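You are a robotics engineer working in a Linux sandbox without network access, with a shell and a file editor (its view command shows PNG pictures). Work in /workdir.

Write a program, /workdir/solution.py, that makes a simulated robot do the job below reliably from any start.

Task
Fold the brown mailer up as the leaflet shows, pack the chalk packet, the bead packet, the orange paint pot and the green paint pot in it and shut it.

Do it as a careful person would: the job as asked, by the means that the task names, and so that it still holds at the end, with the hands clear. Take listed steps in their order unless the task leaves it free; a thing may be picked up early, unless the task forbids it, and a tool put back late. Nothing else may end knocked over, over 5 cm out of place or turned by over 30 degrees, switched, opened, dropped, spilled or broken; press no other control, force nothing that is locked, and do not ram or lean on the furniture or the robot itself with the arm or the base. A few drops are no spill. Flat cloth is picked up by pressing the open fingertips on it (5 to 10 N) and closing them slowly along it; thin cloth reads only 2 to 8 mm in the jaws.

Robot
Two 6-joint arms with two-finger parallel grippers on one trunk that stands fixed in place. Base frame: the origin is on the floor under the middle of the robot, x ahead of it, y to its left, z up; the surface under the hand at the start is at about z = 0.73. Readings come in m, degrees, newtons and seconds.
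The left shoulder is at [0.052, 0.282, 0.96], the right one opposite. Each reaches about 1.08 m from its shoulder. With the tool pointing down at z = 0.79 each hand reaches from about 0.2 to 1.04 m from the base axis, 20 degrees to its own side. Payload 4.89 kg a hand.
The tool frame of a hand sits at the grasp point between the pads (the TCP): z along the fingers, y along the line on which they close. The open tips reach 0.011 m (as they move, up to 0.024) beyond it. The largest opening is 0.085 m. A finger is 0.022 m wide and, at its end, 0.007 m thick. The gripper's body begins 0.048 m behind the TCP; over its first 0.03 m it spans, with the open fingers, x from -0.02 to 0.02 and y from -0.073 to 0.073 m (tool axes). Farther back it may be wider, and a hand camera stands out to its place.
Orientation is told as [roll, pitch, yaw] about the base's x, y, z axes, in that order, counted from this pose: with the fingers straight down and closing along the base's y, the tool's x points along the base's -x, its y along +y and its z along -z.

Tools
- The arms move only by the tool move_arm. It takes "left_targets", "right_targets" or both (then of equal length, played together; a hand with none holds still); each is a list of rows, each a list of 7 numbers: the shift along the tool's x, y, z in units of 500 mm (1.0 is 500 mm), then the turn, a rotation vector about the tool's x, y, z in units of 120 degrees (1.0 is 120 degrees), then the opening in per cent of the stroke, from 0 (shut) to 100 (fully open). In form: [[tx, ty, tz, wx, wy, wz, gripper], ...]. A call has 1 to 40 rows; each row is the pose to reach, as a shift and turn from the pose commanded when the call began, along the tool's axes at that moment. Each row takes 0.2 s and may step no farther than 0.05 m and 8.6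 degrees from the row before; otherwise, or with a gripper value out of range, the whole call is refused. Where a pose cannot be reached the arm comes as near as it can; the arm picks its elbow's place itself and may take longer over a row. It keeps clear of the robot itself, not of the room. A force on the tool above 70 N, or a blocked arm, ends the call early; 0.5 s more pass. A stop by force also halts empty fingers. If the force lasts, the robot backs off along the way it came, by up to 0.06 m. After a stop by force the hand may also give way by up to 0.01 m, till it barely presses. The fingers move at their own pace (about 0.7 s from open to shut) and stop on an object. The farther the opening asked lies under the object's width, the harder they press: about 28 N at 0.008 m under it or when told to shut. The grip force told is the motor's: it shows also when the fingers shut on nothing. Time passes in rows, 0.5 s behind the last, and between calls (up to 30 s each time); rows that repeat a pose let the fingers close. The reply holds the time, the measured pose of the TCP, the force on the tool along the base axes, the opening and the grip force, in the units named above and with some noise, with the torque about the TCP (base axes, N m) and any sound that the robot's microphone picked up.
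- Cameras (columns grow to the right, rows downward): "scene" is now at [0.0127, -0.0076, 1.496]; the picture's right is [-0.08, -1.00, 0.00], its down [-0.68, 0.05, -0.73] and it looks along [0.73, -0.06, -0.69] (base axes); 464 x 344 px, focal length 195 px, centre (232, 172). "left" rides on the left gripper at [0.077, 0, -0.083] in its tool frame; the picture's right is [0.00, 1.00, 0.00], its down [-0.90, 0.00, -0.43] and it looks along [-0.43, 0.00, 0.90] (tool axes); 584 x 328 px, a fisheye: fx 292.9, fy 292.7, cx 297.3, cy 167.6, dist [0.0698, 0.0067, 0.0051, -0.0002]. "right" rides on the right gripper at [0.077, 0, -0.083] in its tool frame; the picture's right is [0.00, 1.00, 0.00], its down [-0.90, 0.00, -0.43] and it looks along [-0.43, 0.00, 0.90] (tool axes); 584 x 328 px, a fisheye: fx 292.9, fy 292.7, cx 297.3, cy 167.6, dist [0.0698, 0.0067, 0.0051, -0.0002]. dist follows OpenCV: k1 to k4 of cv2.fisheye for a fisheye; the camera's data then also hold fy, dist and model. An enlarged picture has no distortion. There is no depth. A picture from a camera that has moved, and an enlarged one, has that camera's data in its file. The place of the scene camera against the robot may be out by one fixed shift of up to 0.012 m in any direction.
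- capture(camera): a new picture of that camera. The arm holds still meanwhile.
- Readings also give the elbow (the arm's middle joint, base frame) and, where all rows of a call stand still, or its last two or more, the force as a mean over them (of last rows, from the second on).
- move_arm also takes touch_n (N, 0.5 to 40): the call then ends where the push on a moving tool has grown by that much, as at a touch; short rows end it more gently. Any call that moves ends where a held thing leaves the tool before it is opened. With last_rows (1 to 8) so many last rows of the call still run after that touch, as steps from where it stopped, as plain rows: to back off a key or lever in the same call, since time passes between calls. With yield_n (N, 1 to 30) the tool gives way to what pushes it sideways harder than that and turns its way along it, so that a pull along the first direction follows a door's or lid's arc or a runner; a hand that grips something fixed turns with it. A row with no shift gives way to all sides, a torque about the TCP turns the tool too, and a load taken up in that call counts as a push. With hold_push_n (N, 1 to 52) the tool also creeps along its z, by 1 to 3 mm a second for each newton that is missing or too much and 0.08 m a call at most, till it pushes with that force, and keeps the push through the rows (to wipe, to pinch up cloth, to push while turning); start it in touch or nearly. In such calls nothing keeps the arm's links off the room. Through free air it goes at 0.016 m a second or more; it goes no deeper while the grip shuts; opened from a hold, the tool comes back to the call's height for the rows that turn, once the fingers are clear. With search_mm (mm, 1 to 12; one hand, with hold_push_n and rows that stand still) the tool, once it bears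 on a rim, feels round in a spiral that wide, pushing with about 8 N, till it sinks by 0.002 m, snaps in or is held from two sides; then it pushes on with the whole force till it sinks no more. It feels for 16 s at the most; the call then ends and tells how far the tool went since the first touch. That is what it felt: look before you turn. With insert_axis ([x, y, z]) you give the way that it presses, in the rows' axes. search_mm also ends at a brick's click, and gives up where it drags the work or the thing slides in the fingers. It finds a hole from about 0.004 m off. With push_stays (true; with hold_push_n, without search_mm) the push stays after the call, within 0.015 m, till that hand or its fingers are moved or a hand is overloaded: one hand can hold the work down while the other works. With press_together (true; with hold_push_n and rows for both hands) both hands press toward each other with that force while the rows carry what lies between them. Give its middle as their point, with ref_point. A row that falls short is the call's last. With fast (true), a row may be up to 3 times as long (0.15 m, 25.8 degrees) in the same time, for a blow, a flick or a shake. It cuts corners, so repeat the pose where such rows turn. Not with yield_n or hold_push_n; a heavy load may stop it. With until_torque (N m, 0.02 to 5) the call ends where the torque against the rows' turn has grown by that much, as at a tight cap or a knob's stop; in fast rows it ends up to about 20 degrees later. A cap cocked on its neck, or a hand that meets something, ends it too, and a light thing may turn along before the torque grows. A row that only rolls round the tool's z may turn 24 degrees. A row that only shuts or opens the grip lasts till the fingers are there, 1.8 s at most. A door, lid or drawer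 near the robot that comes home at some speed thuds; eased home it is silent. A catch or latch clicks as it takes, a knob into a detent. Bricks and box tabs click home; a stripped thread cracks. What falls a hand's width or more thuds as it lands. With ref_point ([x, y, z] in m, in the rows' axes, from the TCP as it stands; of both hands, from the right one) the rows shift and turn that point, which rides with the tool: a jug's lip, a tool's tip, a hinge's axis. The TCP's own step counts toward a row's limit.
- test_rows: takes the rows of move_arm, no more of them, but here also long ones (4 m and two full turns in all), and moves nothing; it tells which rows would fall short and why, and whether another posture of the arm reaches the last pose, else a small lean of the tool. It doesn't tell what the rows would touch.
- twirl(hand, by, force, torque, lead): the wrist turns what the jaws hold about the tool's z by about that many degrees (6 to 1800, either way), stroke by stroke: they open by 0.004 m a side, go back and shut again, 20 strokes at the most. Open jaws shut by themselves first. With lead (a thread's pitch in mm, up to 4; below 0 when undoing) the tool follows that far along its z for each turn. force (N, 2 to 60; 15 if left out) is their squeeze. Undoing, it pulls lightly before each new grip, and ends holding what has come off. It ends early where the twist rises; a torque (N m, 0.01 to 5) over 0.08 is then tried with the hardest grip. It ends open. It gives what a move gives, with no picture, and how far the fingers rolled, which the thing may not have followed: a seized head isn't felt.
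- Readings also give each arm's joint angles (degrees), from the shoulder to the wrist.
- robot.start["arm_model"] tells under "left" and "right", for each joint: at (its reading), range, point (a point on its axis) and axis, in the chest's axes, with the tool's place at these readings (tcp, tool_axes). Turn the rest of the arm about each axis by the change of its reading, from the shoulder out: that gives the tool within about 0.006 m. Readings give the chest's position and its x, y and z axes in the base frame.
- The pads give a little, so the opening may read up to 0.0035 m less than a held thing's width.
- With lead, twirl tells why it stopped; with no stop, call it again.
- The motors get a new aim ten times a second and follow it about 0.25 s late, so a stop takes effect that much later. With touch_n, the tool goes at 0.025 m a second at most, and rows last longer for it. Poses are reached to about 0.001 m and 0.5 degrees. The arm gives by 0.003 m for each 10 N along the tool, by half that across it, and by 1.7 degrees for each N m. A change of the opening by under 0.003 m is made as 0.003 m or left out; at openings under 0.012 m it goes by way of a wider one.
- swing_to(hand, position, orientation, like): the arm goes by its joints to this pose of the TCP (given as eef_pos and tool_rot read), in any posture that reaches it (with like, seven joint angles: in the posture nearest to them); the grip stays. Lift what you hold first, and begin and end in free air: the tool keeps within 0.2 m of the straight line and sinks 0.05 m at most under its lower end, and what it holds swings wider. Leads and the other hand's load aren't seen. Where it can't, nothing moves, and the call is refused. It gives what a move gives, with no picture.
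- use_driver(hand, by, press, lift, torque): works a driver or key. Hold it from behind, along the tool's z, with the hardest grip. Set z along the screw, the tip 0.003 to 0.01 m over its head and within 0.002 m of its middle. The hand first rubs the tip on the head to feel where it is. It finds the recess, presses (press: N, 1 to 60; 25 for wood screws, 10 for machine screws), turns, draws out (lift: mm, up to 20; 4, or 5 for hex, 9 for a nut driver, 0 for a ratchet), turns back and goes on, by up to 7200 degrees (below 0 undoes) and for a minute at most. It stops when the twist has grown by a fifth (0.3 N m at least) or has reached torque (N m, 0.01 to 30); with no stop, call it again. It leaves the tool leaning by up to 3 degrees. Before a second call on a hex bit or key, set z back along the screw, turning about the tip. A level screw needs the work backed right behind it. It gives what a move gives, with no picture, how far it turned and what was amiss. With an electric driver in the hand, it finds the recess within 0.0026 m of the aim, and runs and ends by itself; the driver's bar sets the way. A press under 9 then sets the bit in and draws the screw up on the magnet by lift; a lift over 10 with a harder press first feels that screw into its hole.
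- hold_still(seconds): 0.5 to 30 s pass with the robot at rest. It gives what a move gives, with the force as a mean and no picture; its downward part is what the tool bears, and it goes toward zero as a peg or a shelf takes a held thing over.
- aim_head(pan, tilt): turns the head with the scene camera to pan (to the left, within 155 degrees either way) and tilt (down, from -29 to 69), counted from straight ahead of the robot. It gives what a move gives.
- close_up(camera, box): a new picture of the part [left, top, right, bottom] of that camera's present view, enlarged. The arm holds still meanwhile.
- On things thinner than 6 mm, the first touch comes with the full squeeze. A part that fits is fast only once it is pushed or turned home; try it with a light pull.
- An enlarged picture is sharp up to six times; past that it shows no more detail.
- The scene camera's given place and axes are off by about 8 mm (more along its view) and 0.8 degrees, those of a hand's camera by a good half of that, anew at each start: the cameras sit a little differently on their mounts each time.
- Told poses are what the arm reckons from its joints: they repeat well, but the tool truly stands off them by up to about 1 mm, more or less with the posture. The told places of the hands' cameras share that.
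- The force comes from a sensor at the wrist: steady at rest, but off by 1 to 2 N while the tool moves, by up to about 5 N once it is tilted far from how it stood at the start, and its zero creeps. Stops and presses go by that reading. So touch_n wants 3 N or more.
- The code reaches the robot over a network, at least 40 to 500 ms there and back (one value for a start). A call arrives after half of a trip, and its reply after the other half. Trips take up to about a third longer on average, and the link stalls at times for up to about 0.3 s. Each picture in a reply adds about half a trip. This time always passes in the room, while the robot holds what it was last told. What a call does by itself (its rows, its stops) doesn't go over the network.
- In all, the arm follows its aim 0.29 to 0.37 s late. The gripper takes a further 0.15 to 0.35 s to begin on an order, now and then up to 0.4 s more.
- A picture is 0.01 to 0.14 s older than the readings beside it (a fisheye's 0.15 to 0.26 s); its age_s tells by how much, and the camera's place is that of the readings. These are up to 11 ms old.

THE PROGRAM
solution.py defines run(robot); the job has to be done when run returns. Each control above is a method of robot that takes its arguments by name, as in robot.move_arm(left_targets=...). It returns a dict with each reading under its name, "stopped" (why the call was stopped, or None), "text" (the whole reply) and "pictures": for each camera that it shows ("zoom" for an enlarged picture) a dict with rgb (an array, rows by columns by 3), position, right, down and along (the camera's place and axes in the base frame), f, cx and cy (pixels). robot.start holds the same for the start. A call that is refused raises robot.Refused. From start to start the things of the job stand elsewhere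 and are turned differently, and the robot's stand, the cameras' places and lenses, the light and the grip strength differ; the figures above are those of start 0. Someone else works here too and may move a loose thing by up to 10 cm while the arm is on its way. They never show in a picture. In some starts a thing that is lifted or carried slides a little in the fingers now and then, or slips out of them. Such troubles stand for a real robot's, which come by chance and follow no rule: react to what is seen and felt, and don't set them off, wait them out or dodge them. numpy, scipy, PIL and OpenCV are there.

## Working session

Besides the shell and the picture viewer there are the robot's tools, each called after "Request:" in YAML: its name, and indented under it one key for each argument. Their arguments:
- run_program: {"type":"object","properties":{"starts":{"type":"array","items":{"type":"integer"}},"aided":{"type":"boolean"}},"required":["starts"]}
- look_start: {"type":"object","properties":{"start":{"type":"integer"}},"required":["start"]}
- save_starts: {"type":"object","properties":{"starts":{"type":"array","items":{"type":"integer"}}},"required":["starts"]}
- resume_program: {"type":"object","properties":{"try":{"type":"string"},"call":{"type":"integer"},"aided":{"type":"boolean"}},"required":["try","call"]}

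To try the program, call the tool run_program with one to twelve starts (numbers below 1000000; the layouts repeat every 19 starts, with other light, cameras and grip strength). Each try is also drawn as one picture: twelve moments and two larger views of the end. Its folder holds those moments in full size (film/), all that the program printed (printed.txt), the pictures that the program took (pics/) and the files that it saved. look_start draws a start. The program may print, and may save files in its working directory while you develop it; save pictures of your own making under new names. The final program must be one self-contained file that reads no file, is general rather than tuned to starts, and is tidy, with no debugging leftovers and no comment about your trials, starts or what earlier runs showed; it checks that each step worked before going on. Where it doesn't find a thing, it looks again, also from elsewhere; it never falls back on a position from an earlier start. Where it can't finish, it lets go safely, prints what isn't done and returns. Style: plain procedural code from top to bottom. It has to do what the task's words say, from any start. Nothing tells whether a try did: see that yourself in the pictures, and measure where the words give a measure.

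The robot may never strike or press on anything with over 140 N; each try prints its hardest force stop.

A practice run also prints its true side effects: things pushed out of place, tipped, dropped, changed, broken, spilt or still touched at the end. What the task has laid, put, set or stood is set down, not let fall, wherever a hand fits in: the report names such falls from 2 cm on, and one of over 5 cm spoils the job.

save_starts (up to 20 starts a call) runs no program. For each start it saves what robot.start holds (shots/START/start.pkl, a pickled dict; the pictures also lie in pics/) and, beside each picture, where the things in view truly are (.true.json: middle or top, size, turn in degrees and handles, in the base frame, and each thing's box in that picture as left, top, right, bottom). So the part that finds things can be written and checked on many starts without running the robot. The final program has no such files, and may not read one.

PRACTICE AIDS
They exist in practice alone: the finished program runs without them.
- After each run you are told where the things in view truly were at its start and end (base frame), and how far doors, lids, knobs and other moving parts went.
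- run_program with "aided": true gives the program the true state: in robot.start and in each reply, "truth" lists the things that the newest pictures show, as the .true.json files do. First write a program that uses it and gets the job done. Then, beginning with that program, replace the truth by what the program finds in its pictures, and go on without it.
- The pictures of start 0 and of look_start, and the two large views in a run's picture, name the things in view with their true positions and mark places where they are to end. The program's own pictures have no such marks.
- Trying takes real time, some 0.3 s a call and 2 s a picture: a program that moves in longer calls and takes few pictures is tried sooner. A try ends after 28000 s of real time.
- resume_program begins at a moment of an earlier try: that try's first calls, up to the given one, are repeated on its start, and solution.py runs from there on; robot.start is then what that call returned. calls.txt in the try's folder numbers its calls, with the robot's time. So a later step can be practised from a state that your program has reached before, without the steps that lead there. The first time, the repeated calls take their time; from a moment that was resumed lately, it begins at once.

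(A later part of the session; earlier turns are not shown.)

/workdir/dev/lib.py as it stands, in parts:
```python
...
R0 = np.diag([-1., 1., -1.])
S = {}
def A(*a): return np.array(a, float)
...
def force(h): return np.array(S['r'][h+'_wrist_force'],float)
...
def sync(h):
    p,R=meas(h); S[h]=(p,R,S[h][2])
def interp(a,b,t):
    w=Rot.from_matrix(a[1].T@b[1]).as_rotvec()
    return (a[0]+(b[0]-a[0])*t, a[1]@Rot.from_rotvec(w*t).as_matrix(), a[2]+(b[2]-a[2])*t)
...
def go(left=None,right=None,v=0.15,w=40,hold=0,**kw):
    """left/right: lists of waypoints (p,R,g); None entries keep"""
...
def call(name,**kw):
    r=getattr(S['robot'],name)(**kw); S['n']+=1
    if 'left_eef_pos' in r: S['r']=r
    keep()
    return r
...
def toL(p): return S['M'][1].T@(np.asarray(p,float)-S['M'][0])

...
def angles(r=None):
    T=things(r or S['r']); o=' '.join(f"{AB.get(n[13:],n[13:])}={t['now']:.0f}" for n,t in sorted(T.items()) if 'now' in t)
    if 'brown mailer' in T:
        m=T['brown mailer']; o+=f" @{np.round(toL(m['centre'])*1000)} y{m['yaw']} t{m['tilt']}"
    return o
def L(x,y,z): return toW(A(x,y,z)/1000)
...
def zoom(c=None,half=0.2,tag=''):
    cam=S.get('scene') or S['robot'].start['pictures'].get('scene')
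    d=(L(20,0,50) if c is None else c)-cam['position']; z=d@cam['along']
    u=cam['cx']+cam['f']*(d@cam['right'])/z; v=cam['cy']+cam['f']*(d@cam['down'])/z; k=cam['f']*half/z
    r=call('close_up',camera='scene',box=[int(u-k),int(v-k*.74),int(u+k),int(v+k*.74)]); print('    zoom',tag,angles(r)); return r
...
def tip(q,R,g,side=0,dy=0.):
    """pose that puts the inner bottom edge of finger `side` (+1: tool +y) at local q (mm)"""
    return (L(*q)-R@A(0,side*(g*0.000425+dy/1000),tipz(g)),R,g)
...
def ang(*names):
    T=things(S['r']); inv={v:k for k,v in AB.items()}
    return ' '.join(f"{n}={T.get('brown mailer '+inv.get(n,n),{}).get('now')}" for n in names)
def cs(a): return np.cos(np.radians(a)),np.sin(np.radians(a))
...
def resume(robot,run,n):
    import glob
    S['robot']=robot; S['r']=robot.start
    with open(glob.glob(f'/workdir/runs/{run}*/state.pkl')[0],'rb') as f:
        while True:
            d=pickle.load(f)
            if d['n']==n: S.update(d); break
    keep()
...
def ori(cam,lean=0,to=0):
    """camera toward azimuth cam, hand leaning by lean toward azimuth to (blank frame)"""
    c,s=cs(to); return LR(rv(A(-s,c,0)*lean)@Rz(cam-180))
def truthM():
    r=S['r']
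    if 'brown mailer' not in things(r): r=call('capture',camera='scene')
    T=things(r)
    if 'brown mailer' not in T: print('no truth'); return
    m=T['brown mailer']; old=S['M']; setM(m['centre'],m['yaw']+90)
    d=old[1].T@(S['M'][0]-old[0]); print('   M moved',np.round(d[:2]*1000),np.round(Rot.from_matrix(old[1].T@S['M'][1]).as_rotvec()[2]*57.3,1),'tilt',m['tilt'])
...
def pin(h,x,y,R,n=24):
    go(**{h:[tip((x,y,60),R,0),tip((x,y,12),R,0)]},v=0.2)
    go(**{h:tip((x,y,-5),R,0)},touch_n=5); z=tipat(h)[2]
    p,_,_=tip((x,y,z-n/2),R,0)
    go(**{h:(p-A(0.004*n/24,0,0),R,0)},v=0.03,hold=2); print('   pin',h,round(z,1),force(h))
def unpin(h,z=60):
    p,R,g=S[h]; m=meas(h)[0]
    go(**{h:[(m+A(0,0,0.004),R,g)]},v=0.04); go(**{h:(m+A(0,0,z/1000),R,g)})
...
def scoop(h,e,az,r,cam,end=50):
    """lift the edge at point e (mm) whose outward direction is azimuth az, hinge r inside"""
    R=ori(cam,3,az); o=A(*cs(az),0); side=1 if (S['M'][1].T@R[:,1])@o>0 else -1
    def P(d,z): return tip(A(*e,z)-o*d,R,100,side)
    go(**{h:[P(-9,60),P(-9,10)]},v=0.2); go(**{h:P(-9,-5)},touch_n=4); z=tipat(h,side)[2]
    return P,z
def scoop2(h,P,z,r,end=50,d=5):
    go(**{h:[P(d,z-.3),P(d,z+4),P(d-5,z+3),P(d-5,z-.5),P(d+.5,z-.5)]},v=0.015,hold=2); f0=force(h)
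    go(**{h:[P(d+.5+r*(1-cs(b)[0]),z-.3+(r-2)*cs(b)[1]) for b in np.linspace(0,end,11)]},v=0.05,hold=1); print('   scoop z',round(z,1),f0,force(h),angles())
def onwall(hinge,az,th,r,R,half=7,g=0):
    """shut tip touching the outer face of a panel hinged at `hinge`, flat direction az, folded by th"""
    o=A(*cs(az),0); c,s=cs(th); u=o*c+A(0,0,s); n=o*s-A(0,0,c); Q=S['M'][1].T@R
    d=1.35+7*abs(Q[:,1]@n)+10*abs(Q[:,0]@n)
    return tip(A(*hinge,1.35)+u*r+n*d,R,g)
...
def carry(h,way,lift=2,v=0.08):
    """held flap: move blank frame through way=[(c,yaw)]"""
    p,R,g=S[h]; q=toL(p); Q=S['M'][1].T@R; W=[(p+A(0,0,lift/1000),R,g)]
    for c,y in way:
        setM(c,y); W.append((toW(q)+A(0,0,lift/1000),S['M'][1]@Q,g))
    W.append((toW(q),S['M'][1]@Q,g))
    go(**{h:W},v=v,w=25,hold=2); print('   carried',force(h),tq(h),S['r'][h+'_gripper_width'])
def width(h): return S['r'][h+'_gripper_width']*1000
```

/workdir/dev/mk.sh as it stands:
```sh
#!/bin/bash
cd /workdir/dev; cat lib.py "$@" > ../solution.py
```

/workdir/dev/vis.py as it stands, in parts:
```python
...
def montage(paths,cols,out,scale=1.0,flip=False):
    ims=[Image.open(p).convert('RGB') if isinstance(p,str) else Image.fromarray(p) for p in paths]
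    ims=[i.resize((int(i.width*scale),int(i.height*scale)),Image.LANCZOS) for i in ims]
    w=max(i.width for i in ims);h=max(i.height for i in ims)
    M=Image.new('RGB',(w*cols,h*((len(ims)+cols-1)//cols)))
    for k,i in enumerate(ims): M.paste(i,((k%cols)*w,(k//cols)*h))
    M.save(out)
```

Request:
resume_program:
  try: "020_start17"
  call: 32
  aided: true

```text
start 17: the program ran to its end; ended at 187 s after 24 calls; force stops 0; side effects: kit is still touched; picture: runs/022_start17/film.png
truly, at the start (base frame, m): brown mailer middle [0.696, 0.162, 0.731], turned -93.0 degrees; chalk packet middle [0.723, -0.224, 0.744], turned 45.0 degrees; brown mailer inside top [0.7, 0.162, 0.733], turned -93.0 degrees; bead packet middle [0.774, -0.173, 0.745], turned 45.0 degrees; orange paint pot middle [0.799, -0.299, 0.746], turned 45.0 degrees; green paint pot middle [0.85, -0.249, 0.746], turned 45.0 degrees; brown mailer front wall middle [0.605, 0.167, 0.731], turned to 0.0 degrees (shut 90.0, open 0.0); brown mailer left front ear middle [0.613, 0.281, 0.731], turned to -0.0 degrees (shut 90.0, open 0.0); brown mailer right front ear middle [0.599, 0.054, 0.731], turned to -0.0 degrees (shut 90.0, open 0.0); brown mailer left outer wall middle [0.704, 0.285, 0.731], turned to -0.0 degrees (shut 90.0, open 0.0); brown mailer left wall top middle [0.706, 0.321, 0.731], turned to 0.0 degrees (shut 90.0, open 0.0); brown mailer right outer wall middle [0.689, 0.039, 0.731], turned to -0.0 degrees (shut 90.0, open 0.0); brown mailer left inner wall middle [0.708, 0.356, 0.731], turned to 0.0 degrees (shut 90.0, open 0.0); brown mailer back wall middle [0.788, 0.156, 0.731], turned to -0.0 degrees (shut 90.0, open 0.0); brown mailer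 right wall top middle [0.687, 0.003, 0.731], turned to 0.0 degrees (shut 90.0, open 0.0); brown mailer left back ear middle [0.793, 0.27, 0.731], turned to 0.0 degrees (shut 90.0, open 0.0)
truly, at the end (base frame, m): brown mailer middle [0.679, 0.189, 0.731], turned 0.0 degrees; brown mailer inside top [0.679, 0.193, 0.733], turned 0.0 degrees; brown mailer front wall middle [0.678, 0.126, 0.763], turned to 83.1 degrees (shut 90.0, open 0.0); brown mailer back wall middle [0.679, 0.256, 0.763], turned to 76.5 degrees (shut 90.0, open 0.0); brown mailer lid middle [0.679, 0.295, 0.843], turned to -20.1 degrees (shut 90.0, open 0.0); brown mailer left front ear middle [0.565, 0.127, 0.762], turned to -0.7 degrees (shut 90.0, open 0.0); brown mailer right front ear middle [0.792, 0.125, 0.762], turned to -0.7 degrees (shut 90.0, open 0.0); brown mailer tuck flap middle [0.68, 0.341, 0.915], turned to 3.1 degrees (shut 90.0, open 0.0); brown mailer left outer wall middle [0.555, 0.19, 0.732], turned to 0.0 degrees (shut 90.0, open 0.0); brown mailer right outer wall middle [0.802, 0.188, 0.732], turned to 0.0 degrees (shut 90.0, open 0.0); brown mailer left back ear middle [0.565, 0.256, 0.762], turned to -0.9 degrees (shut 90.0, open 0.0); brown mailer right back ear middle [0.793, 0.255, 0.762], turned to -0.9 degrees (shut 90.0, open 0.0); brown mailer left lid wing middle [0.576, 0.296, 0.843], turned to 0.1 degrees (shut 90.0, open 0.0); brown mailer right lid wing middle [0.783, 0.295, 0.843], turned to 0.1 degrees (shut 90.0, open 0.0); brown mailer left wall top middle [0.519, 0.19, 0.732], turned to -0.1 degrees (shut 90.0, open 0.0); brown mailer right wall top middle [0.838, 0.188, 0.732], turned to -0.0 degrees (shut 90.0, open 0.0)
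truly, parts that move: brown mailer front wall turns from 90 (shut) to 0 (open) degrees: 0 at the start, 0 to 139.9 on the way, 83.1 at the end; brown mailer left front ear turns from 90 (shut) to 0 (open) degrees: -0 at the start, -10.4 to -0 on the way, -0.7 at the end; brown mailer right front ear turns from 90 (shut) to 0 (open) degrees: -0 at the start, -10.4 to -0 on the way, -0.7 at the end; brown mailer left outer wall turns from 90 (shut) to 0 (open) degrees: -0 at the start, -0 to 0.3 on the way, 0 at the end; brown mailer left wall top turns from 90 (shut) to 0 (open) degrees: 0 at the start, -0.1 to 0 on the way, -0.1 at the end; brown mailer right outer wall turns from 90 (shut) to 0 (open) degrees: -0 at the start, -0 to -0 on the way, 0 at the end; brown mailer left inner wall turns from 90 (shut) to 0 (open) degrees: 0 at the start, -0.1 to 0 on the way, -0.1 at the end; brown mailer back wall turns from 90 (shut) to 0 (open) degrees: -0 at the start, -0 to 138.2 on the way, 76.5 at the end
grip 3.3 [0.4 5.2 1.4] B=-0.0 Lid=0.1 tuck flap=90.8
10 B=4.0 Lid=9.0 tuck flap=79.7 [-1.4 10.2  0.7] 3.3
30 B=13.9 Lid=24.5 tuck flap=53.4 [0.3 5.5 0.6] 3.3
50 B=31.7 Lid=28.1 tuck flap=31.5 [1.5 3.2 0.5] 3.3
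70 B=51.3 Lid=28.7 tuck flap=11.5 [0.7 4.2 2.5] 3.3
90 B=72.0 Lid=27.8 tuck flap=-8.7 [-0.2  2.9  3. ] 3.3
100 B=81.7 Lid=28.3 tuck flap=-19.0 [-0.4  1.7  2.7] 3.3
free B=32 F=83 lbe=0 lfe=-1 LO=0 LT=-0 rbe=0 rfe=-1 RO=0 RT=-0 tuck flap=10 @[-2.  1.  1.] y0.0 t0 42
    zoom  B=32 F=83 lbe=0 lfe=-1 LO=0 LT=-0 rbe=0 rfe=-1 RO=0 RT=-0 tuck flap=10 @[-2.  1.  1.] y0.0 t0
(150, 45) B=38.0 Lid=12.4 tuck flap=9.8 [ 0.6  0.1 -0.6]
(120, 45) B=44.9 Lid=13.9 tuck flap=9.8 [ 0.6  0.3 -0.4]
(100, 42) B=55.3 Lid=12.1 tuck flap=None [-2.9  6.9  6.2]
80 B=81 F=83 lbe=0 lfe=-1 lw=0 LO=0 Lid=12 rbe=0 rfe=-1 rw=0 RO=0 @[-2.  1.  1.] y0.0 t0 [ 0.3  4.1 -0.5] [-0.3 -7.2 22.2]
100 B=101 F=83 lbe=0 lfe=-1 lw=0 LO=0 Lid=12 rbe=0 rfe=-1 rw=0 RO=0 @[-2.  1.  1.] y0.0 t0 [ 0.7  3.5 -2.5] [-0.5 -7.9 22.4]
120 B=118 F=83 lbe=0 lfe=-1 lw=0 LO=0 Lid=-6 rbe=0 rfe=-1 rw=0 RO=0 @[-2.  1.  1.] y0.0 t0 [ 1.   6.9 -0.4] [-0.8 -7.8 22.4]
135 B=131 F=83 lbe=0 lfe=-1 lw=0 LO=0 Lid=-28 rbe=0 rfe=-1 rw=0 RO=0 @[-2.  1.  1.] y0.0 t0 [-0.1  9.9  3. ] [-0.4 -8.4 22.4]
144 B=137 F=83 lbe=-5 lfe=-1 lw=0 LO=0 Lid=-39 rbe=-5 rfe=-1 rw=0 RO=0 @[-2.  1.  1.] y0.0 t0 [-1.4 10.5  5. ] [-0.1 -8.4 22.3]
    zoom  B=138 F=83 lbe=-5 lfe=-1 lw=0 LO=0 Lid=-39 rbe=-5 rfe=-1 rw=0 RO=0 @[-2.  1.  1.] y0.0 t0
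   free B=76 F=83 lbe=-1 lfe=-1 lw=0 LO=0 Lid=-20 rbe=-1 rfe=-1 RO=0 tuck flap=3 @[-2.  1.  1.] y0.0 t0 55
    zoom  B=76 F=83 lbe=-1 lfe=-1 lw=0 LO=0 Lid=-20 rbe=-1 rfe=-1 RO=0 tuck flap=3 @[-2.  1.  1.] y0.0 t0
```

```bash
cd /workdir; python3 - <<'E'
import sys; sys.path.insert(0,'dev')
from vis import *
montage(sorted(glob.glob('runs/022*/pics/0*zoom.png')),3,'/tmp/a.png',1)
E
```

```text
(no output)
```

View /tmp/a.png

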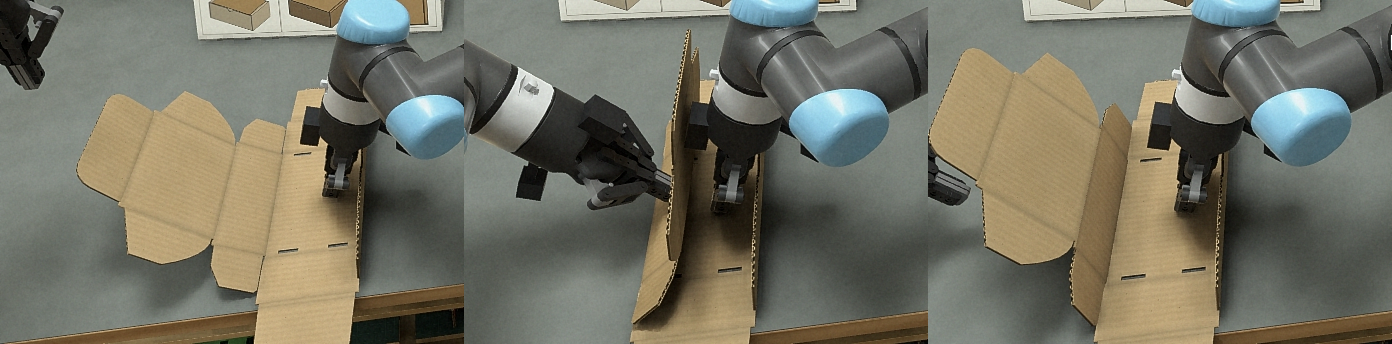

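```bash
cd /workdir/dev
cat >> lib.py <<'E'
HAND={1:'left',-1:'right'}
def ear(s,e,bmax=135,hold=5,z=22,lean=7):
    """s side, e=-1 front/+1 back"""
    h=HAND[s]; hx=e*(59+z*np.tan(np.radians(lean)))
    def on(b,r=38,off=0):
        az=90+e*np.interp(b,[0,60,135],[-10,0,40]); R=ori(s*az,40,s*az); Q=S['M'][1].T@R
        c,sn=cs(b); u=A(-e*sn,s*c,0); n=A(e*c,s*sn,0)
        d=1.35+7*abs(Q[:,1]@n)+10*abs(Q[:,0]@n)+off
        return tip(A(hx,s*87,z)+u*r+n*d,R,0)
    go(**{h:[on(-5,120,15),on(-10,38,10)]},v=0.15)
    go(**{h:[on(b) for b in np.linspace(0,bmax,10)]},v=0.06,hold=int(hold*5)); print('  ear',s,e,force(h),angles())
    go(**{h:[on(b) for b in np.linspace(bmax,60,6)]+[on(60,60,40)]},v=0.1,hold=1); print('   free',angles(),S['n'])
    return on
def pinbase(s,n=16,y=30):
    R=ori(90*s,25,90*s); h=HAND[s]
    go(**{h:tip((-8,s*(y+45),110),R,0)},v=0.2); go(**{h:tip((-8,s*(y+20),60),R,0)},v=0.2)
    pin(h,-8,s*y,R,n)
E
cat > e5.py <<'E'
def run(robot):
    resume(robot,'022',55)
    R=ori(0,40,0)
    def on(b): return onwall((57,0),0,b,50,R)
    go(left=[on(b) for b in np.linspace(65,156,10)],v=0.08,hold=3); print(angles(),force('left'))
    call('hold_still',seconds=30)
    go(left=[on(b) for b in np.linspace(156,65,8)]+[tip((200,0,50),R,0),tip((270,0,60),R,0)],v=0.08,hold=3); print('   free',angles(),S['n'])
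    unpin('right',100); truthM()
    go(left=[tip((300,0,230),ori(45,20,0),0),(A(0.55,0.5,1.0),R0,0)],right=[tip((-63,-35,100),ori(90),50)],v=0.25)
    R=ori(90)
    go(right=[tip((-63,-35,38),R,50),tip((-59,-35,38),R,0)],hold=5); print(width('right'),angles())
    carry('right',[((0.68,0.21),45),((0.68,0.19),0)])
    R=ori(90)
    go(right=[tip((-59,-35,38),R,50)],hold=3); go(right=[tip((-59,-35,110),R,50)]); truthM(); print(angles(),S['n'])
    go(right=[tip((-59,-75,110),ori(180),0)],v=0.2)
    pinbase(-1)
    go(left=tip((-60,250,120),ori(100,40,100),0),v=0.25)
    ear(1,-1); 
    go(left=tip((0,230,40),ori(90,40,90),0))
    ear(1,1); zoom(L(0,0,40),0.2)
E
./mk.sh e5.py
```

```text
(no output)
```

Request:
resume_program:
  try: "022_start17"
  call: 55
  aided: true

```text
start 17: the program ran to its end; ended at 290 s after 25 calls; force stops 0; side effects: kit is still touched; picture: runs/023_start17/film.png
truly, at the start (base frame, m): brown mailer middle [0.696, 0.162, 0.731], turned -93.0 degrees; chalk packet middle [0.723, -0.224, 0.744], turned 45.0 degrees; brown mailer inside top [0.7, 0.162, 0.733], turned -93.0 degrees; bead packet middle [0.774, -0.173, 0.745], turned 45.0 degrees; orange paint pot middle [0.799, -0.299, 0.746], turned 45.0 degrees; green paint pot middle [0.85, -0.249, 0.746], turned 45.0 degrees; brown mailer front wall middle [0.605, 0.167, 0.731], turned to 0.0 degrees (shut 90.0, open 0.0); brown mailer left front ear middle [0.613, 0.281, 0.731], turned to -0.0 degrees (shut 90.0, open 0.0); brown mailer right front ear middle [0.599, 0.054, 0.731], turned to -0.0 degrees (shut 90.0, open 0.0); brown mailer left outer wall middle [0.704, 0.285, 0.731], turned to -0.0 degrees (shut 90.0, open 0.0); brown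 mailer left wall top middle [0.706, 0.321, 0.731], turned to 0.0 degrees (shut 90.0, open 0.0); brown mailer right outer wall middle [0.689, 0.039, 0.731], turned to -0.0 degrees (shut 90.0, open 0.0); brown mailer left inner wall middle [0.708, 0.356, 0.731], turned to 0.0 degrees (shut 90.0, open 0.0); brown mailer back wall middle [0.788, 0.156, 0.731], turned to -0.0 degrees (shut 90.0, open 0.0); brown mailer right wall top middle [0.687, 0.003, 0.731], turned to 0.0 degrees (shut 90.0, open 0.0); brown mailer left back ear middle [0.793, 0.27, 0.731], turned to 0.0 degrees (shut 90.0, open 0.0)
truly, at the end (base frame, m): brown mailer middle [0.677, 0.189, 0.731], turned -89.0 degrees; brown mailer inside top [0.681, 0.189, 0.733], turned -89.0 degrees; brown mailer left wall top middle [0.674, 0.348, 0.732], turned to 0.3 degrees (shut 90.0, open 0.0); brown mailer left inner wall middle [0.673, 0.383, 0.732], turned to 0.0 degrees (shut 90.0, open 0.0); brown mailer front wall middle [0.611, 0.187, 0.763], turned to 76.4 degrees (shut 90.0, open 0.0); brown mailer left outer wall middle [0.675, 0.312, 0.731], turned to 0.0 degrees (shut 90.0, open 0.0); brown mailer left back ear middle [0.717, 0.282, 0.768], turned to 79.9 degrees (shut 90.0, open 0.0); brown mailer back wall middle [0.744, 0.19, 0.763], turned to 76.0 degrees (shut 90.0, open 0.0); brown mailer right outer wall middle [0.68, 0.065, 0.732], turned to 0.0 degrees (shut 90.0, open 0.0); brown mailer right front ear middle [0.613, 0.073, 0.762], turned to -0.7 degrees (shut 90.0, open 0.0); brown mailer right back ear middle [0.751, 0.077, 0.761], turned to -10.5 degrees (shut 90.0, open 0.0); brown mailer left front ear middle [0.634, 0.28, 0.768], turned to 78.8 degrees (shut 90.0, open 0.0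); brown mailer left lid wing middle [0.787, 0.295, 0.839], turned to 0.1 degrees (shut 90.0, open 0.0); brown mailer right wall top middle [0.681, 0.029, 0.732], turned to -0.0 degrees (shut 90.0, open 0.0); brown mailer lid middle [0.789, 0.191, 0.839], turned to -26.0 degrees (shut 90.0, open 0.0); brown mailer right inner wall middle [0.682, -0.006, 0.732], turned to -0.0 degrees (shut 90.0, open 0.0)
truly, parts that move: brown mailer front wall turns from 90 (shut) to 0 (open) degrees: 0 at the start, 0 to 89.7 on the way, 76.4 at the end; brown mailer left front ear turns from 90 (shut) to 0 (open) degrees: -0 at the start, -0.8 to 136.5 on the way, 78.8 at the end; brown mailer right front ear turns from 90 (shut) to 0 (open) degrees: -0 at the start, -0.8 to -0 on the way, -0.7 at the end; brown mailer left outer wall turns from 90 (shut) to 0 (open) degrees: -0 at the start, -0 to 0.3 on the way, 0 at the end; brown mailer left wall top turns from 90 (shut) to 0 (open) degrees: 0 at the start, -0.1 to 0.3 on the way, 0.3 at the end; brown mailer right outer wall turns from 90 (shut) to 0 (open) degrees: -0 at the start, -0 to 0.1 on the way, 0 at the end; brown mailer left inner wall turns from 90 (shut) to 0 (open) degrees: 0 at the start, -0.1 to 0 on the way, 0 at the end; brown mailer back wall turns from 90 (shut) to 0 (open) degrees: -0 at the start, -0 to 144.8 on the way, 76 at the end
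B=143 F=83 lbe=-17 lfe=-1 lw=0 LO=0 LT=-0 Lid=-48 rbe=-17 rfe=-1 rw=0 RO=0 RT=-0 tuck flap=3 @[-2.  1.  1.] y0.0 t0 [-4.3 14.3 15.1]
   free B=80 F=83 lbe=-10 lfe=-1 lw=0 LO=0 LT=-0 Lid=-26 rbe=-10 rfe=-1 rw=0 RO=0 RT=-0 tuck flap=3 @[-2.  1.  1.] y0.0 t0 58
   M moved [-2.  2.] 0.0 tilt 0
2.9 B=78 F=90 lbe=-10 lfe=-1 LO=0 LT=-0 Lid=-26 rbe=-10 rfe=-1 RI=-0 rw=0 RO=0 RT=-0 tuck flap=3 @[ 0. -1.  2.] y0.0 t0
   carried [-0.2 -0.3  0.2] [ 0.14 -0.06  0.02] 0.0029
   M moved [ 0. -1.] 0.0 tilt 0
B=77 F=83 lbe=-10 lfe=-1 lw=0 LO=0 Lid=-26 rbe=-10 rfe=-1 RI=-0 rw=0 RO=0 RT=-0 tuck flap=3 @[0. 0. 1.] y-90.0 t0 65
   pin right 7.4 [ 2.6 -2.6 13.2]
  ear 1 -1 [2.4 1.  0.2] B=77 F=80 lbe=-10 lfe=136 LI=-0 lw=0 LO=0 LT=-0 Lid=-26 rbe=-10 rfe=-1 RI=-0 RO=0 RT=-0 @[0. 0. 1.] y-90.0 t0
   free B=77 F=80 lbe=-10 lfe=79 LI=-0 LO=0 LT=-0 Lid=-26 rbe=-10 rfe=-1 RI=-0 rw=0 RO=0 RT=-0 @[0. 0. 1.] y-90.0 t0 75
  ear 1 1 [ 0.   2.2 -0.5] B=77 F=77 lbe=138 lfe=107 LI=0 lw=0 LO=0 LT=0 Lid=-26 rbe=-10 rfe=-1 rw=0 RO=0 RT=-0 @[-3.  0.  1.] y-89.0 t0
   free B=76 F=76 lbe=80 lfe=79 LI=0 lw=0 LO=0 LT=0 Lid=-26 rbe=-10 rfe=-1 RI=-0 RO=0 RT=-0 @[-3.  0.  1.] y-89.0 t0 79
    zoom  B=76 F=76 lbe=80 lfe=79 LI=0 lw=0 LO=0 LT=0 Lid=-26 rbe=-10 rfe=-1 RI=-0 RO=0 RT=-0 @[-3.  0.  1.] y-89.0 t0
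```

```bash
cd /workdir/dev; cat >> lib.py <<'E'
def grip_edge(h,e,az,cam,r):
    """after scoop2: close on the flap, upright over its hinge"""
    R=ori(cam); q=A(*e)-A(*cs(az))*r
    go(**{h:[tip((*q,45),R,g) for g in (100,80,60,40,20)]+[tip((*q,38),R,10),tip((*q,38),R,0)]},v=0.015,hold=4); print('grip',width(h),force(h),angles())
def side_up(s):
    h=HAND[s]; R=ori(180)
    go(**{h:tip((0,s*230,100),R,100)},v=0.2)
    P,z=scoop(h,(0,s*226),90*s,64,180)
    scoop2(h,P,z,64,50,d=4)
    grip_edge(h,(0,s*226),90*s,180,66)
    def arc(b): c,sn=cs(b); return tip((0,s*(90.5+69*c),38+69*sn+np.interp(b,[0,90],[0,0])),R,0)
    for b in (30,60,88):
        go(**{h:[arc(b-20),arc(b-10),arc(b)]},v=0.06,hold=2); print(b,angles(),force(h))
    go(**{h:[arc(b) for b in (80,70,60,55)]},v=0.08); p,_,_=S[h]; q=toL(p)*1000
    go(**{h:[(p,R,60)]},hold=2); go(**{h:[(L(0,q[1]+s*20,q[2]+60),R,60)]},v=0.15); print('free',angles(),S['n'])
def fork(s,y,z,lean,w):
    return tip((0,s*y,z),ori(180,lean,90*s),w/0.85,-s)
E
cat > e5.py <<'E'
def run(robot):
    resume(robot,'023',79); s=1; h='left'
    truthM()
    go(left=tip((0,230,100),ori(135,20,90),0))
    side_up(1)
    go(left=[tip((0,260,130),ori(180,25,90),60),fork(s,215,75,50,55),fork(s,185,75,50,55)],v=0.15); print(angles())
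    for k in [(150,95,50,55),(115,107,50,55),(85,108,50,55),(58,99,50,55),(48,72.5,30,52),(53,48,10,41),(68,38,0,25),(78,36,0,15),(83,36,0,8),(86,36,0,2)]:
        r=go(left=fork(s,*k),v=0.05,hold=2); print(k,ang('F','B','lfe','lbe','LO','LT','LI'),force(h),width(h),S['n'],[v for k,v in r.items() if 'sound' in k or 'heard' in k])
        if k[0] in (48,68,86): zoom(L(0,50,40),0.13)
    print(r['text'][:1500])
    go(left=[fork(s,75,36,0,25)],hold=3); go(left=[fork(s,75,100,0,25)]); print(angles(),S['n']); zoom(L(0,50,40),0.13)
E
./mk.sh e5.py
```

```text
(no output)
```

Request:
resume_program:
  try: "023_start17"
  call: 79
  aided: true

```text
start 17: the program ran to its end; ended at 347 s after 30 calls; force stops 0; side effects: kit is still touched; picture: runs/024_start17/film.png
truly, at the start (base frame, m): brown mailer middle [0.696, 0.162, 0.731], turned -93.0 degrees; chalk packet middle [0.723, -0.224, 0.744], turned 45.0 degrees; brown mailer inside top [0.7, 0.162, 0.733], turned -93.0 degrees; bead packet middle [0.774, -0.173, 0.745], turned 45.0 degrees; orange paint pot middle [0.799, -0.299, 0.746], turned 45.0 degrees; green paint pot middle [0.85, -0.249, 0.746], turned 45.0 degrees; brown mailer front wall middle [0.605, 0.167, 0.731], turned to 0.0 degrees (shut 90.0, open 0.0); brown mailer left front ear middle [0.613, 0.281, 0.731], turned to -0.0 degrees (shut 90.0, open 0.0); brown mailer right front ear middle [0.599, 0.054, 0.731], turned to -0.0 degrees (shut 90.0, open 0.0); brown mailer left outer wall middle [0.704, 0.285, 0.731], turned to -0.0 degrees (shut 90.0, open 0.0); brown mailer left wall top middle [0.706, 0.321, 0.731], turned to 0.0 degrees (shut 90.0, open 0.0); brown mailer right outer wall middle [0.689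, 0.039, 0.731], turned to -0.0 degrees (shut 90.0, open 0.0); brown mailer left inner wall middle [0.708, 0.356, 0.731], turned to 0.0 degrees (shut 90.0, open 0.0); brown mailer back wall middle [0.788, 0.156, 0.731], turned to -0.0 degrees (shut 90.0, open 0.0); brown mailer right wall top middle [0.687, 0.003, 0.731], turned to 0.0 degrees (shut 90.0, open 0.0); brown mailer left back ear middle [0.793, 0.27, 0.731], turned to 0.0 degrees (shut 90.0, open 0.0)
truly, at the end (base frame, m): brown mailer middle [0.678, 0.183, 0.731], turned -88.0 degrees; brown mailer inside top [0.682, 0.183, 0.733], turned -88.0 degrees; brown mailer front wall middle [0.612, 0.181, 0.763], turned to 76.6 degrees (shut 90.0, open 0.0); brown mailer back wall middle [0.745, 0.185, 0.763], turned to 75.4 degrees (shut 90.0, open 0.0); brown mailer right outer wall middle [0.681, 0.06, 0.732], turned to 0.0 degrees (shut 90.0, open 0.0); brown mailer left front ear middle [0.634, 0.275, 0.768], turned to 77.2 degrees (shut 90.0, open 0.0); brown mailer left back ear middle [0.717, 0.276, 0.768], turned to 79.8 degrees (shut 90.0, open 0.0); brown mailer right front ear middle [0.615, 0.068, 0.762], turned to -0.6 degrees (shut 90.0, open 0.0); brown mailer right back ear middle [0.752, 0.072, 0.76], turned to -10.4 degrees (shut 90.0, open 0.0); brown mailer left lid wing middle [0.788, 0.29, 0.839], turned to 0.1 degrees (shut 90.0, open 0.0); brown mailer left outer wall middle [0.675, 0.306, 0.732], turned to 0.2 degrees (shut 90.0, open 0.0); brown mailer right wall top middle [0.682, 0.024, 0.732], turned to -0.0 degrees (shut 90.0, open 0.0); brown mailer left wall top middle [0.674, 0.342, 0.732], turned to 1.0 degrees (shut 90.0, open 0.0); brown mailer lid middle [0.791, 0.186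, 0.838], turned to -26.0 degrees (shut 90.0, open 0.0); brown mailer left inner wall middle [0.673, 0.378, 0.733], turned to 0.7 degrees (shut 90.0, open 0.0); brown mailer right lid wing middle [0.794, 0.082, 0.838], turned to 0.0 degrees (shut 90.0, open 0.0)
truly, parts that move: brown mailer front wall turns from 90 (shut) to 0 (open) degrees: 0 at the start, 0 to 89.7 on the way, 76.6 at the end; brown mailer left front ear turns from 90 (shut) to 0 (open) degrees: -0 at the start, -0.7 to 136.5 on the way, 77.2 at the end; brown mailer right front ear turns from 90 (shut) to 0 (open) degrees: -0 at the start, -0.7 to -0 on the way, -0.6 at the end; brown mailer left outer wall turns from 90 (shut) to 0 (open) degrees: -0 at the start, -0 to 0.7 on the way, 0.2 at the end; brown mailer left wall top turns from 90 (shut) to 0 (open) degrees: 0 at the start, -0.1 to 1 on the way, 1 at the end; brown mailer right outer wall turns from 90 (shut) to 0 (open) degrees: -0 at the start, -0 to 0.1 on the way, 0 at the end; brown mailer left inner wall turns from 90 (shut) to 0 (open) degrees: 0 at the start, -0.1 to 0.8 on the way, 0.7 at the end; brown mailer back wall turns from 90 (shut) to 0 (open) degrees: -0 at the start, -0 to 144.8 on the way, 75.4 at the end
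50, 95, 50, 55) F=76.4 B=75.5 lfe=78.7 lbe=79.8 LO=0.2 LT=1.0 LI=0.8 [ 0.7  0.9 -0.6] 55.199999999999996 94 []
(115, 107, 50, 55) F=76.4 B=75.5 lfe=78.7 lbe=79.8 LO=0.2 LT=1.0 LI=0.8 [ 0.8  0.3 -1.6] 55.199999999999996 95 []
(85, 108, 50, 55) F=76.4 B=75.5 lfe=78.7 lbe=79.8 LO=0.2 LT=1.0 LI=0.8 [ 0.7  0.6 -1.2] 55.199999999999996 96 []
(58, 99, 50, 55) F=76.4 B=75.5 lfe=78.7 lbe=79.8 LO=0.2 LT=1.0 LI=0.8 [ 1.2  0.5 -0.8] 55.199999999999996 97 []
(48, 72.5, 30, 52) F=76.4 B=75.5 lfe=78.7 lbe=79.8 LO=0.2 LT=1.0 LI=0.8 [ 0.6  0.5 -0.6] 51.9 98 []
    zoom  B=76 F=76 lbe=80 lfe=79 LI=1 lw=0 LO=0 LT=1 Lid=-26 rbe=-10 rfe=-1 rw=0 RO=0 RT=-0 @[ 1. -6.  1.] y-88.0 t0
(53, 48, 10, 41) F=76.4 B=75.5 lfe=78.7 lbe=79.8 LO=0.2 LT=1.0 LI=0.8 [ 0.5  0.9 -0.1] 40.7 100 []
(68, 38, 0, 25) F=76.4 B=75.5 lfe=78.7 lbe=79.8 LO=0.2 LT=1.0 LI=0.8 [ 0.1  0.6 -0.5] 24.9 101 []
    zoom  B=76 F=76 lbe=80 lfe=79 LI=1 lw=0 LO=0 LT=1 Lid=-26 rbe=-10 rfe=-1 rw=0 RO=0 RT=-0 @[ 1. -6.  1.] y-88.0 t0
(78, 36, 0, 15) F=76.6 B=75.4 lfe=77.1 lbe=79.8 LO=0.2 LT=1.0 LI=0.8 [ 0.5  0.6 -0.6] 14.7 103 []
(83, 36, 0, 8) F=76.6 B=75.4 lfe=77.2 lbe=79.8 LO=0.2 LT=1.0 LI=0.8 [-0.4  0.6  0.1] 7.7 104 []
(86, 36, 0, 2) F=76.6 B=75.4 lfe=77.2 lbe=79.8 LO=0.2 LT=1.0 LI=0.8 [-0.7  0.6 -0.2] 2.0 105 []
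    zoom  B=75 F=77 lbe=80 lfe=77 LI=1 lw=0 LO=0 LT=1 Lid=-26 rbe=-10 rfe=-1 rw=0 RO=0 RT=-0 @[ 1. -6.  1.] y-88.0 t0
time: 342.4
left_eef_pos: [0.6747, 0.2749, 0.7897]
left_tool_rot: [0.0, 0.0, 0.8]
left_wrist_force: [-0.7, 0.6, -0.2]
left_mean force: [-0.48, 0.66, -0.09]
left_wrist_torque: [-0.09, -0.1, -0.01]
left_gripper_width: 0.002
left_finger_force: 0.1
left_joint angles: [1.0, 34.6, 0.0, 100.6, 135.2, 90.0, 1.8]
left_elbow: [0.3008, 0.409, 1.31]
right_eef_pos: [0.67, 0.1492, 0.7593]
right_tool_rot: [-0.5, -25.2, 90.2]
right_wrist_force: [-1.0, -1.1, 0.8]
right_mean force: [-1.05, -1.51, 0.79]
right_wrist_torque: [0.19, -0.11, -0.07]
right_gripper_width: 0.0
right_finger_force: 24.0
right_joint angles: [27.4, 55.5, 0.0, 73.0, 141.2, 68.0, -60.2]
right_elbow: [0.3679, -0.2531, 1.2012]
left joints allow a turn about the tool's z of: [170.0, -170.0]
chest position: [-0.0001, -0.0, 0.96]
chest axes: [[1.0, 0.0, 0.0], [0.0, 1.0, 0.0], [0.0, 0.0, 1.0]]
head pan, tilt: [-8.6, 40.9]
B=75 F=77 lbe=80 lfe=77 LI=1 lw=0 LO=0 LT=1 Lid=-26 rbe=-10 rfe=-1 rw=0 RO=0 RT=-0 @[ 1. -6.  1.] y-88.0 t0 108
    zoom  B=75 F=77 lbe=80 lfe=77 LI=1 lw=0 LO=0 LT=1 Lid=-26 rbe=-10 rfe=-1 rw=0 RO=0 RT=-0 @[ 1. -6.  1.] y-88.0 t0
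```

```bash
cd /workdir/dev; cat >> lib.py <<'E'
def repin(h,n=24):
    sync(h); p,R,g=S[h]; f=force(h)[2]
    go(**{h:(p-A(0.004*n/24,0,(n-f)/2100),R,g)},v=0.03,hold=2); print('   repin',f,force(h))
E
python3 - <<'E'
s=open('lib.py').read()
s=s.replace("    scoop2(h,P,z,64,50,d=4)\n","    repin(HAND[-s])\n    scoop2(h,P,z,64,50,d=4)\n")
s=s.replace("    grip_edge(h,(0,s*226),90*s,180,66)\n","    grip_edge(h,(0,s*226),90*s,180,66)\n    assert width(h)>1.5\n")
open('lib.py','w').write(s)
s=open('e5.py').read()
s=s.replace("    print(r['text'][:1500])\n","").replace("[v for k,v in r.items() if 'sound' in k or 'heard' in k]","[l for l in r['text'].split('\\n') if not l.startswith(('left','right','chest','head','time'))]")
open('e5.py','w').write(s)
E
./mk.sh e5.py
```

```text
(no output)
```

Request:
resume_program:
  try: "023_start17"
  call: 79
  aided: true

```text
start 17: the program ran to its end; ended at 350 s after 31 calls; force stops 0; side effects: kit is still touched; kit left inner is still touched; picture: runs/025_start17/film.png
truly, at the start (base frame, m): brown mailer middle [0.696, 0.162, 0.731], turned -93.0 degrees; chalk packet middle [0.723, -0.224, 0.744], turned 45.0 degrees; brown mailer inside top [0.7, 0.162, 0.733], turned -93.0 degrees; bead packet middle [0.774, -0.173, 0.745], turned 45.0 degrees; orange paint pot middle [0.799, -0.299, 0.746], turned 45.0 degrees; green paint pot middle [0.85, -0.249, 0.746], turned 45.0 degrees; brown mailer front wall middle [0.605, 0.167, 0.731], turned to 0.0 degrees (shut 90.0, open 0.0); brown mailer left front ear middle [0.613, 0.281, 0.731], turned to -0.0 degrees (shut 90.0, open 0.0); brown mailer right front ear middle [0.599, 0.054, 0.731], turned to -0.0 degrees (shut 90.0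, open 0.0); brown mailer left outer wall middle [0.704, 0.285, 0.731], turned to -0.0 degrees (shut 90.0, open 0.0); brown mailer left wall top middle [0.706, 0.321, 0.731], turned to 0.0 degrees (shut 90.0, open 0.0); brown mailer right outer wall middle [0.689, 0.039, 0.731], turned to -0.0 degrees (shut 90.0, open 0.0); brown mailer left inner wall middle [0.708, 0.356, 0.731], turned to 0.0 degrees (shut 90.0, open 0.0); brown mailer back wall middle [0.788, 0.156, 0.731], turned to -0.0 degrees (shut 90.0, open 0.0); brown mailer right wall top middle [0.687, 0.003, 0.731], turned to 0.0 degrees (shut 90.0, open 0.0); brown mailer left back ear middle [0.793, 0.27, 0.731], turned to 0.0 degrees (shut 90.0, open 0.0)
truly, at the end (base frame, m): brown mailer middle [0.676, 0.191, 0.731], turned -89.0 degrees; brown mailer inside top [0.68, 0.191, 0.733], turned -89.0 degrees; brown mailer left inner wall middle [0.674, 0.287, 0.809], turned to 76.7 degrees (shut 90.0, open 0.0); brown mailer left wall top middle [0.674, 0.315, 0.791], turned to 16.3 degrees (shut 90.0, open 0.0); brown mailer front wall middle [0.61, 0.19, 0.763], turned to 77.4 degrees (shut 90.0, open 0.0); brown mailer back wall middle [0.742, 0.192, 0.763], turned to 76.8 degrees (shut 90.0, open 0.0); brown mailer right outer wall middle [0.678, 0.068, 0.732], turned to 0.2 degrees (shut 90.0, open 0.0); brown mailer left front ear middle [0.634, 0.282, 0.768], turned to 80.4 degrees (shut 90.0, open 0.0); brown mailer left back ear middle [0.715, 0.284, 0.768], turned to 80.1 degrees (shut 90.0, open 0.0); brown mailer left outer wall middle [0.674, 0.298, 0.76], turned to 60.0 degrees (shut 90.0, open 0.0); brown mailer right front ear middle [0.612, 0.076, 0.762], turned to -0.6 degrees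 (shut 90.0, open 0.0); brown mailer right back ear middle [0.749, 0.079, 0.761], turned to -10.4 degrees (shut 90.0, open 0.0); brown mailer left lid wing middle [0.784, 0.297, 0.84], turned to 0.1 degrees (shut 90.0, open 0.0); brown mailer right wall top middle [0.679, 0.032, 0.732], turned to -0.1 degrees (shut 90.0, open 0.0); brown mailer lid middle [0.786, 0.193, 0.839], turned to -25.9 degrees (shut 90.0, open 0.0); brown mailer right inner wall middle [0.679, -0.004, 0.732], turned to -0.0 degrees (shut 90.0, open 0.0)
truly, parts that move: brown mailer front wall turns from 90 (shut) to 0 (open) degrees: 0 at the start, 0 to 77.4 on the way, 77.4 at the end; brown mailer left front ear turns from 90 (shut) to 0 (open) degrees: -0 at the start, -0 to 91.9 on the way, 80.4 at the end; brown mailer right front ear turns from 90 (shut) to 0 (open) degrees: -0 at the start, -0.7 to -0 on the way, -0.6 at the end; brown mailer left outer wall turns from 90 (shut) to 0 (open) degrees: -0 at the start, -0 to 90.8 on the way, 60 at the end; brown mailer left wall top turns from 90 (shut) to 0 (open) degrees: 0 at the start, -3 to 32.3 on the way, 16.3 at the end; brown mailer right outer wall turns from 90 (shut) to 0 (open) degrees: -0 at the start, -0 to 2 on the way, 0.2 at the end; brown mailer left inner wall turns from 90 (shut) to 0 (open) degrees: 0 at the start, 0 to 120.3 on the way, 76.7 at the end; brown mailer back wall turns from 90 (shut) to 0 (open) degrees: -0 at the start, -0 to 76.8 on the way, 76.8 at the end
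=12 Lid=-26 rbe=-10 rfe=-1 RI=-0 RO=0 RT=-0 @[-0. -1.  1.] y-89.0 t0
30 B=76 F=76 lbe=80 lfe=79 LI=49 lw=0 LO=35 LT=5 Lid=-26 rbe=-10 rfe=-1 RI=-0 RO=0 RT=-0 @[-0. -1.  1.] y-89.0 t0 [ 1.  -1.6 -3.8]
60 B=76 F=76 lbe=80 lfe=80 LI=26 lw=0 LO=62 LT=0 Lid=-26 rbe=-10 rfe=-1 RI=-0 RO=2 RT=-0 @[-0. -1.  3.] y-89.0 t1 [ 0.8 -0.9 -7.4]
88 B=75 F=76 lbe=89 lfe=89 LI=4 lw=0 LO=88 LT=-3 Lid=-26 rbe=-10 rfe=-1 RI=-0 RO=2 RT=-0 @[-0. -1.  4.] y-89.0 t2 [ 1.6  1.6 -7.1]
free B=75 F=76 lbe=80 lfe=79 LI=27 lw=0 LO=42 LT=1 Lid=-26 rbe=-10 rfe=-1 RI=-0 RO=1 RT=-0 @[-1.  0.  1.] y-89.0 t0 93
B=75 F=76 lbe=80 lfe=79 LI=27 LO=42 LT=1 Lid=-26 rbe=-10 rfe=-1 RI=-0 rw=0 RO=1 RT=-0 @[-1.  0.  1.] y-89.0 t0
(150, 95, 50, 55) F=76.3 B=74.8 lfe=78.8 lbe=79.9 LO=51.3 LT=1.4 LI=27.4 [ 0.4  0.5 -1.1] 53.900000000000006 95 []
(115, 107, 50, 55) F=76.1 B=74.3 lfe=82.7 lbe=82.0 LO=68.2 LT=2.2 LI=30.9 [ 0.8  1.5 -1.4] 53.900000000000006 96 []
(85, 108, 50, 55) F=76.1 B=74.2 lfe=86.8 lbe=86.6 LO=81.2 LT=3.6 LI=35.6 [ 0.6  1.  -1.3] 53.900000000000006 97 []
(58, 99, 50, 55) F=76.1 B=74.2 lfe=90.4 lbe=90.6 LO=90.4 LT=6.6 LI=46.5 [ 0.9  1.2 -0.6] 53.900000000000006 98 []
(48, 72.5, 30, 52) F=76.1 B=74.2 lfe=91.9 lbe=91.8 LO=90.8 LT=13.3 LI=76.7 [0.3 1.5 0.9] 51.3 99 []
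    zoom  B=74 F=76 lbe=92 lfe=92 LI=77 lw=0 LO=91 LT=13 Lid=-26 rbe=-10 rfe=-1 RI=-0 RO=1 RT=-0 @[-1.  0.  1.] y-89.0 t0
(53, 48, 10, 41) F=76.1 B=74.2 lfe=90.2 lbe=90.3 LO=90.2 LT=10.7 LI=113.0 [0.3 1.1 1.1] 40.5 101 []
(68, 38, 0, 25) F=76.2 B=74.5 lfe=89.7 lbe=89.5 LO=89.9 LT=18.1 LI=120.3 [-0.4 -5.2  4.5] 32.800000000000004 102 []
    zoom  B=74 F=76 lbe=90 lfe=90 LI=120 lw=0 LO=90 LT=19 Lid=-26 rbe=-10 rfe=-1 RI=-0 RO=1 RT=-0 @[-1.  0.  1.] y-89.0 t0
(78, 36, 0, 15) F=76.4 B=74.9 lfe=89.5 lbe=89.4 LO=89.7 LT=25.1 LI=116.7 [  0.1 -12.3   8.6] 29.9 104 []
(83, 36, 0, 8) F=76.6 B=75.3 lfe=89.4 lbe=89.4 LO=89.6 LT=27.9 LI=115.8 [  0.2 -13.6   7.9] 28.8 105 []
(86, 36, 0, 2) F=76.9 B=75.9 lfe=89.4 lbe=89.4 LO=89.6 LT=30.4 LI=115.6 [  0.3 -11.6   8.5] 26.8 106 []
    zoom  B=76 F=77 lbe=89 lfe=89 LI=116 lw=0 LO=90 LT=31 Lid=-26 rbe=-10 rfe=-1 RI=-0 RO=1 RT=-0 @[-1.  2.  1.] y-89.0 t0
   !!STOP stopped in row 3 (left hand): the held thing left the tool; the commanded pose is now the measured one
B=77 F=77 lbe=80 lfe=80 LI=76 lw=0 LO=60 LT=16 Lid=-26 rbe=-10 rfe=-1 RI=-0 RO=0 RT=-0 @[-1.  2.  1.] y-89.0 t0 109
    zoom  B=77 F=77 lbe=80 lfe=80 LI=77 lw=0 LO=60 LT=16 Lid=-26 rbe=-10 rfe=-1 RI=-0 RO=0 RT=-0 @[-1.  2.  1.] y-89.0 t0
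```

```bash
cd /workdir; head -14 runs/025*/printed.txt | cut -c1-200; python3 - <<'E'
import sys; sys.path.insert(0,'dev')
from vis import *
montage(sorted(glob.glob('runs/025*/pics/*zoom.png'))[-4:],2,'/tmp/a.png',1.2)
E
```

```text
   M moved [-3.  0.] 1.0 tilt 0
   repin 1.0 [ 3.2 -3.4 18.2]
   scoop z -0.4 [-0.8 11.2  1.1] [-0.5  3.2  0. ] B=76 F=76 lbe=80 lfe=79 LI=41 lw=0 LO=0 LT=15 Lid=-26 rbe=-10 rfe=-1 RI=-0 RO=0 RT=-0 @[-0. -1.  1.] y-89.0 t0
grip 2.9 [0.5 5.  0.5] B=76 F=76 lbe=80 lfe=79 LI=73 lw=0 LO=6 LT=12 Lid=-26 rbe=-10 rfe=-1 RI=-0 RO=0 RT=-0 @[-0. -1.  1.] y-89.0 t0
30 B=76 F=76 lbe=80 lfe=79 LI=49 lw=0 LO=35 LT=5 Lid=-26 rbe=-10 rfe=-1 RI=-0 RO=0 RT=-0 @[-0. -1.  1.] y-89.0 t0 [ 1.  -1.6 -3.8]
60 B=76 F=76 lbe=80 lfe=80 LI=26 lw=0 LO=62 LT=0 Lid=-26 rbe=-10 rfe=-1 RI=-0 RO=2 RT=-0 @[-0. -1.  3.] y-89.0 t1 [ 0.8 -0.9 -7.4]
88 B=75 F=76 lbe=89 lfe=89 LI=4 lw=0 LO=88 LT=-3 Lid=-26 rbe=-10 rfe=-1 RI=-0 RO=2 RT=-0 @[-0. -1.  4.] y-89.0 t2 [ 1.6  1.6 -7.1]
free B=75 F=76 lbe=80 lfe=79 LI=27 lw=0 LO=42 LT=1 Lid=-26 rbe=-10 rfe=-1 RI=-0 RO=1 RT=-0 @[-1.  0.  1.] y-89.0 t0 93
B=75 F=76 lbe=80 lfe=79 LI=27 LO=42 LT=1 Lid=-26 rbe=-10 rfe=-1 RI=-0 rw=0 RO=1 RT=-0 @[-1.  0.  1.] y-89.0 t0
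(150, 95, 50, 55) F=76.3 B=74.8 lfe=78.8 lbe=79.9 LO=51.3 LT=1.4 LI=27.4 [ 0.4  0.5 -1.1] 53.900000000000006 95 []
(115, 107, 50, 55) F=76.1 B=74.3 lfe=82.7 lbe=82.0 LO=68.2 LT=2.2 LI=30.9 [ 0.8  1.5 -1.4] 53.900000000000006 96 []
(85, 108, 50, 55) F=76.1 B=74.2 lfe=86.8 lbe=86.6 LO=81.2 LT=3.6 LI=35.6 [ 0.6  1.  -1.3] 53.900000000000006 97 []
(58, 99, 50, 55) F=76.1 B=74.2 lfe=90.4 lbe=90.6 LO=90.4 LT=6.6 LI=46.5 [ 0.9  1.2 -0.6] 53.900000000000006 98 []
(48, 72.5, 30, 52) F=76.1 B=74.2 lfe=91.9 lbe=91.8 LO=90.8 LT=13.3 LI=76.7 [0.3 1.5 0.9] 51.3 99 []
```

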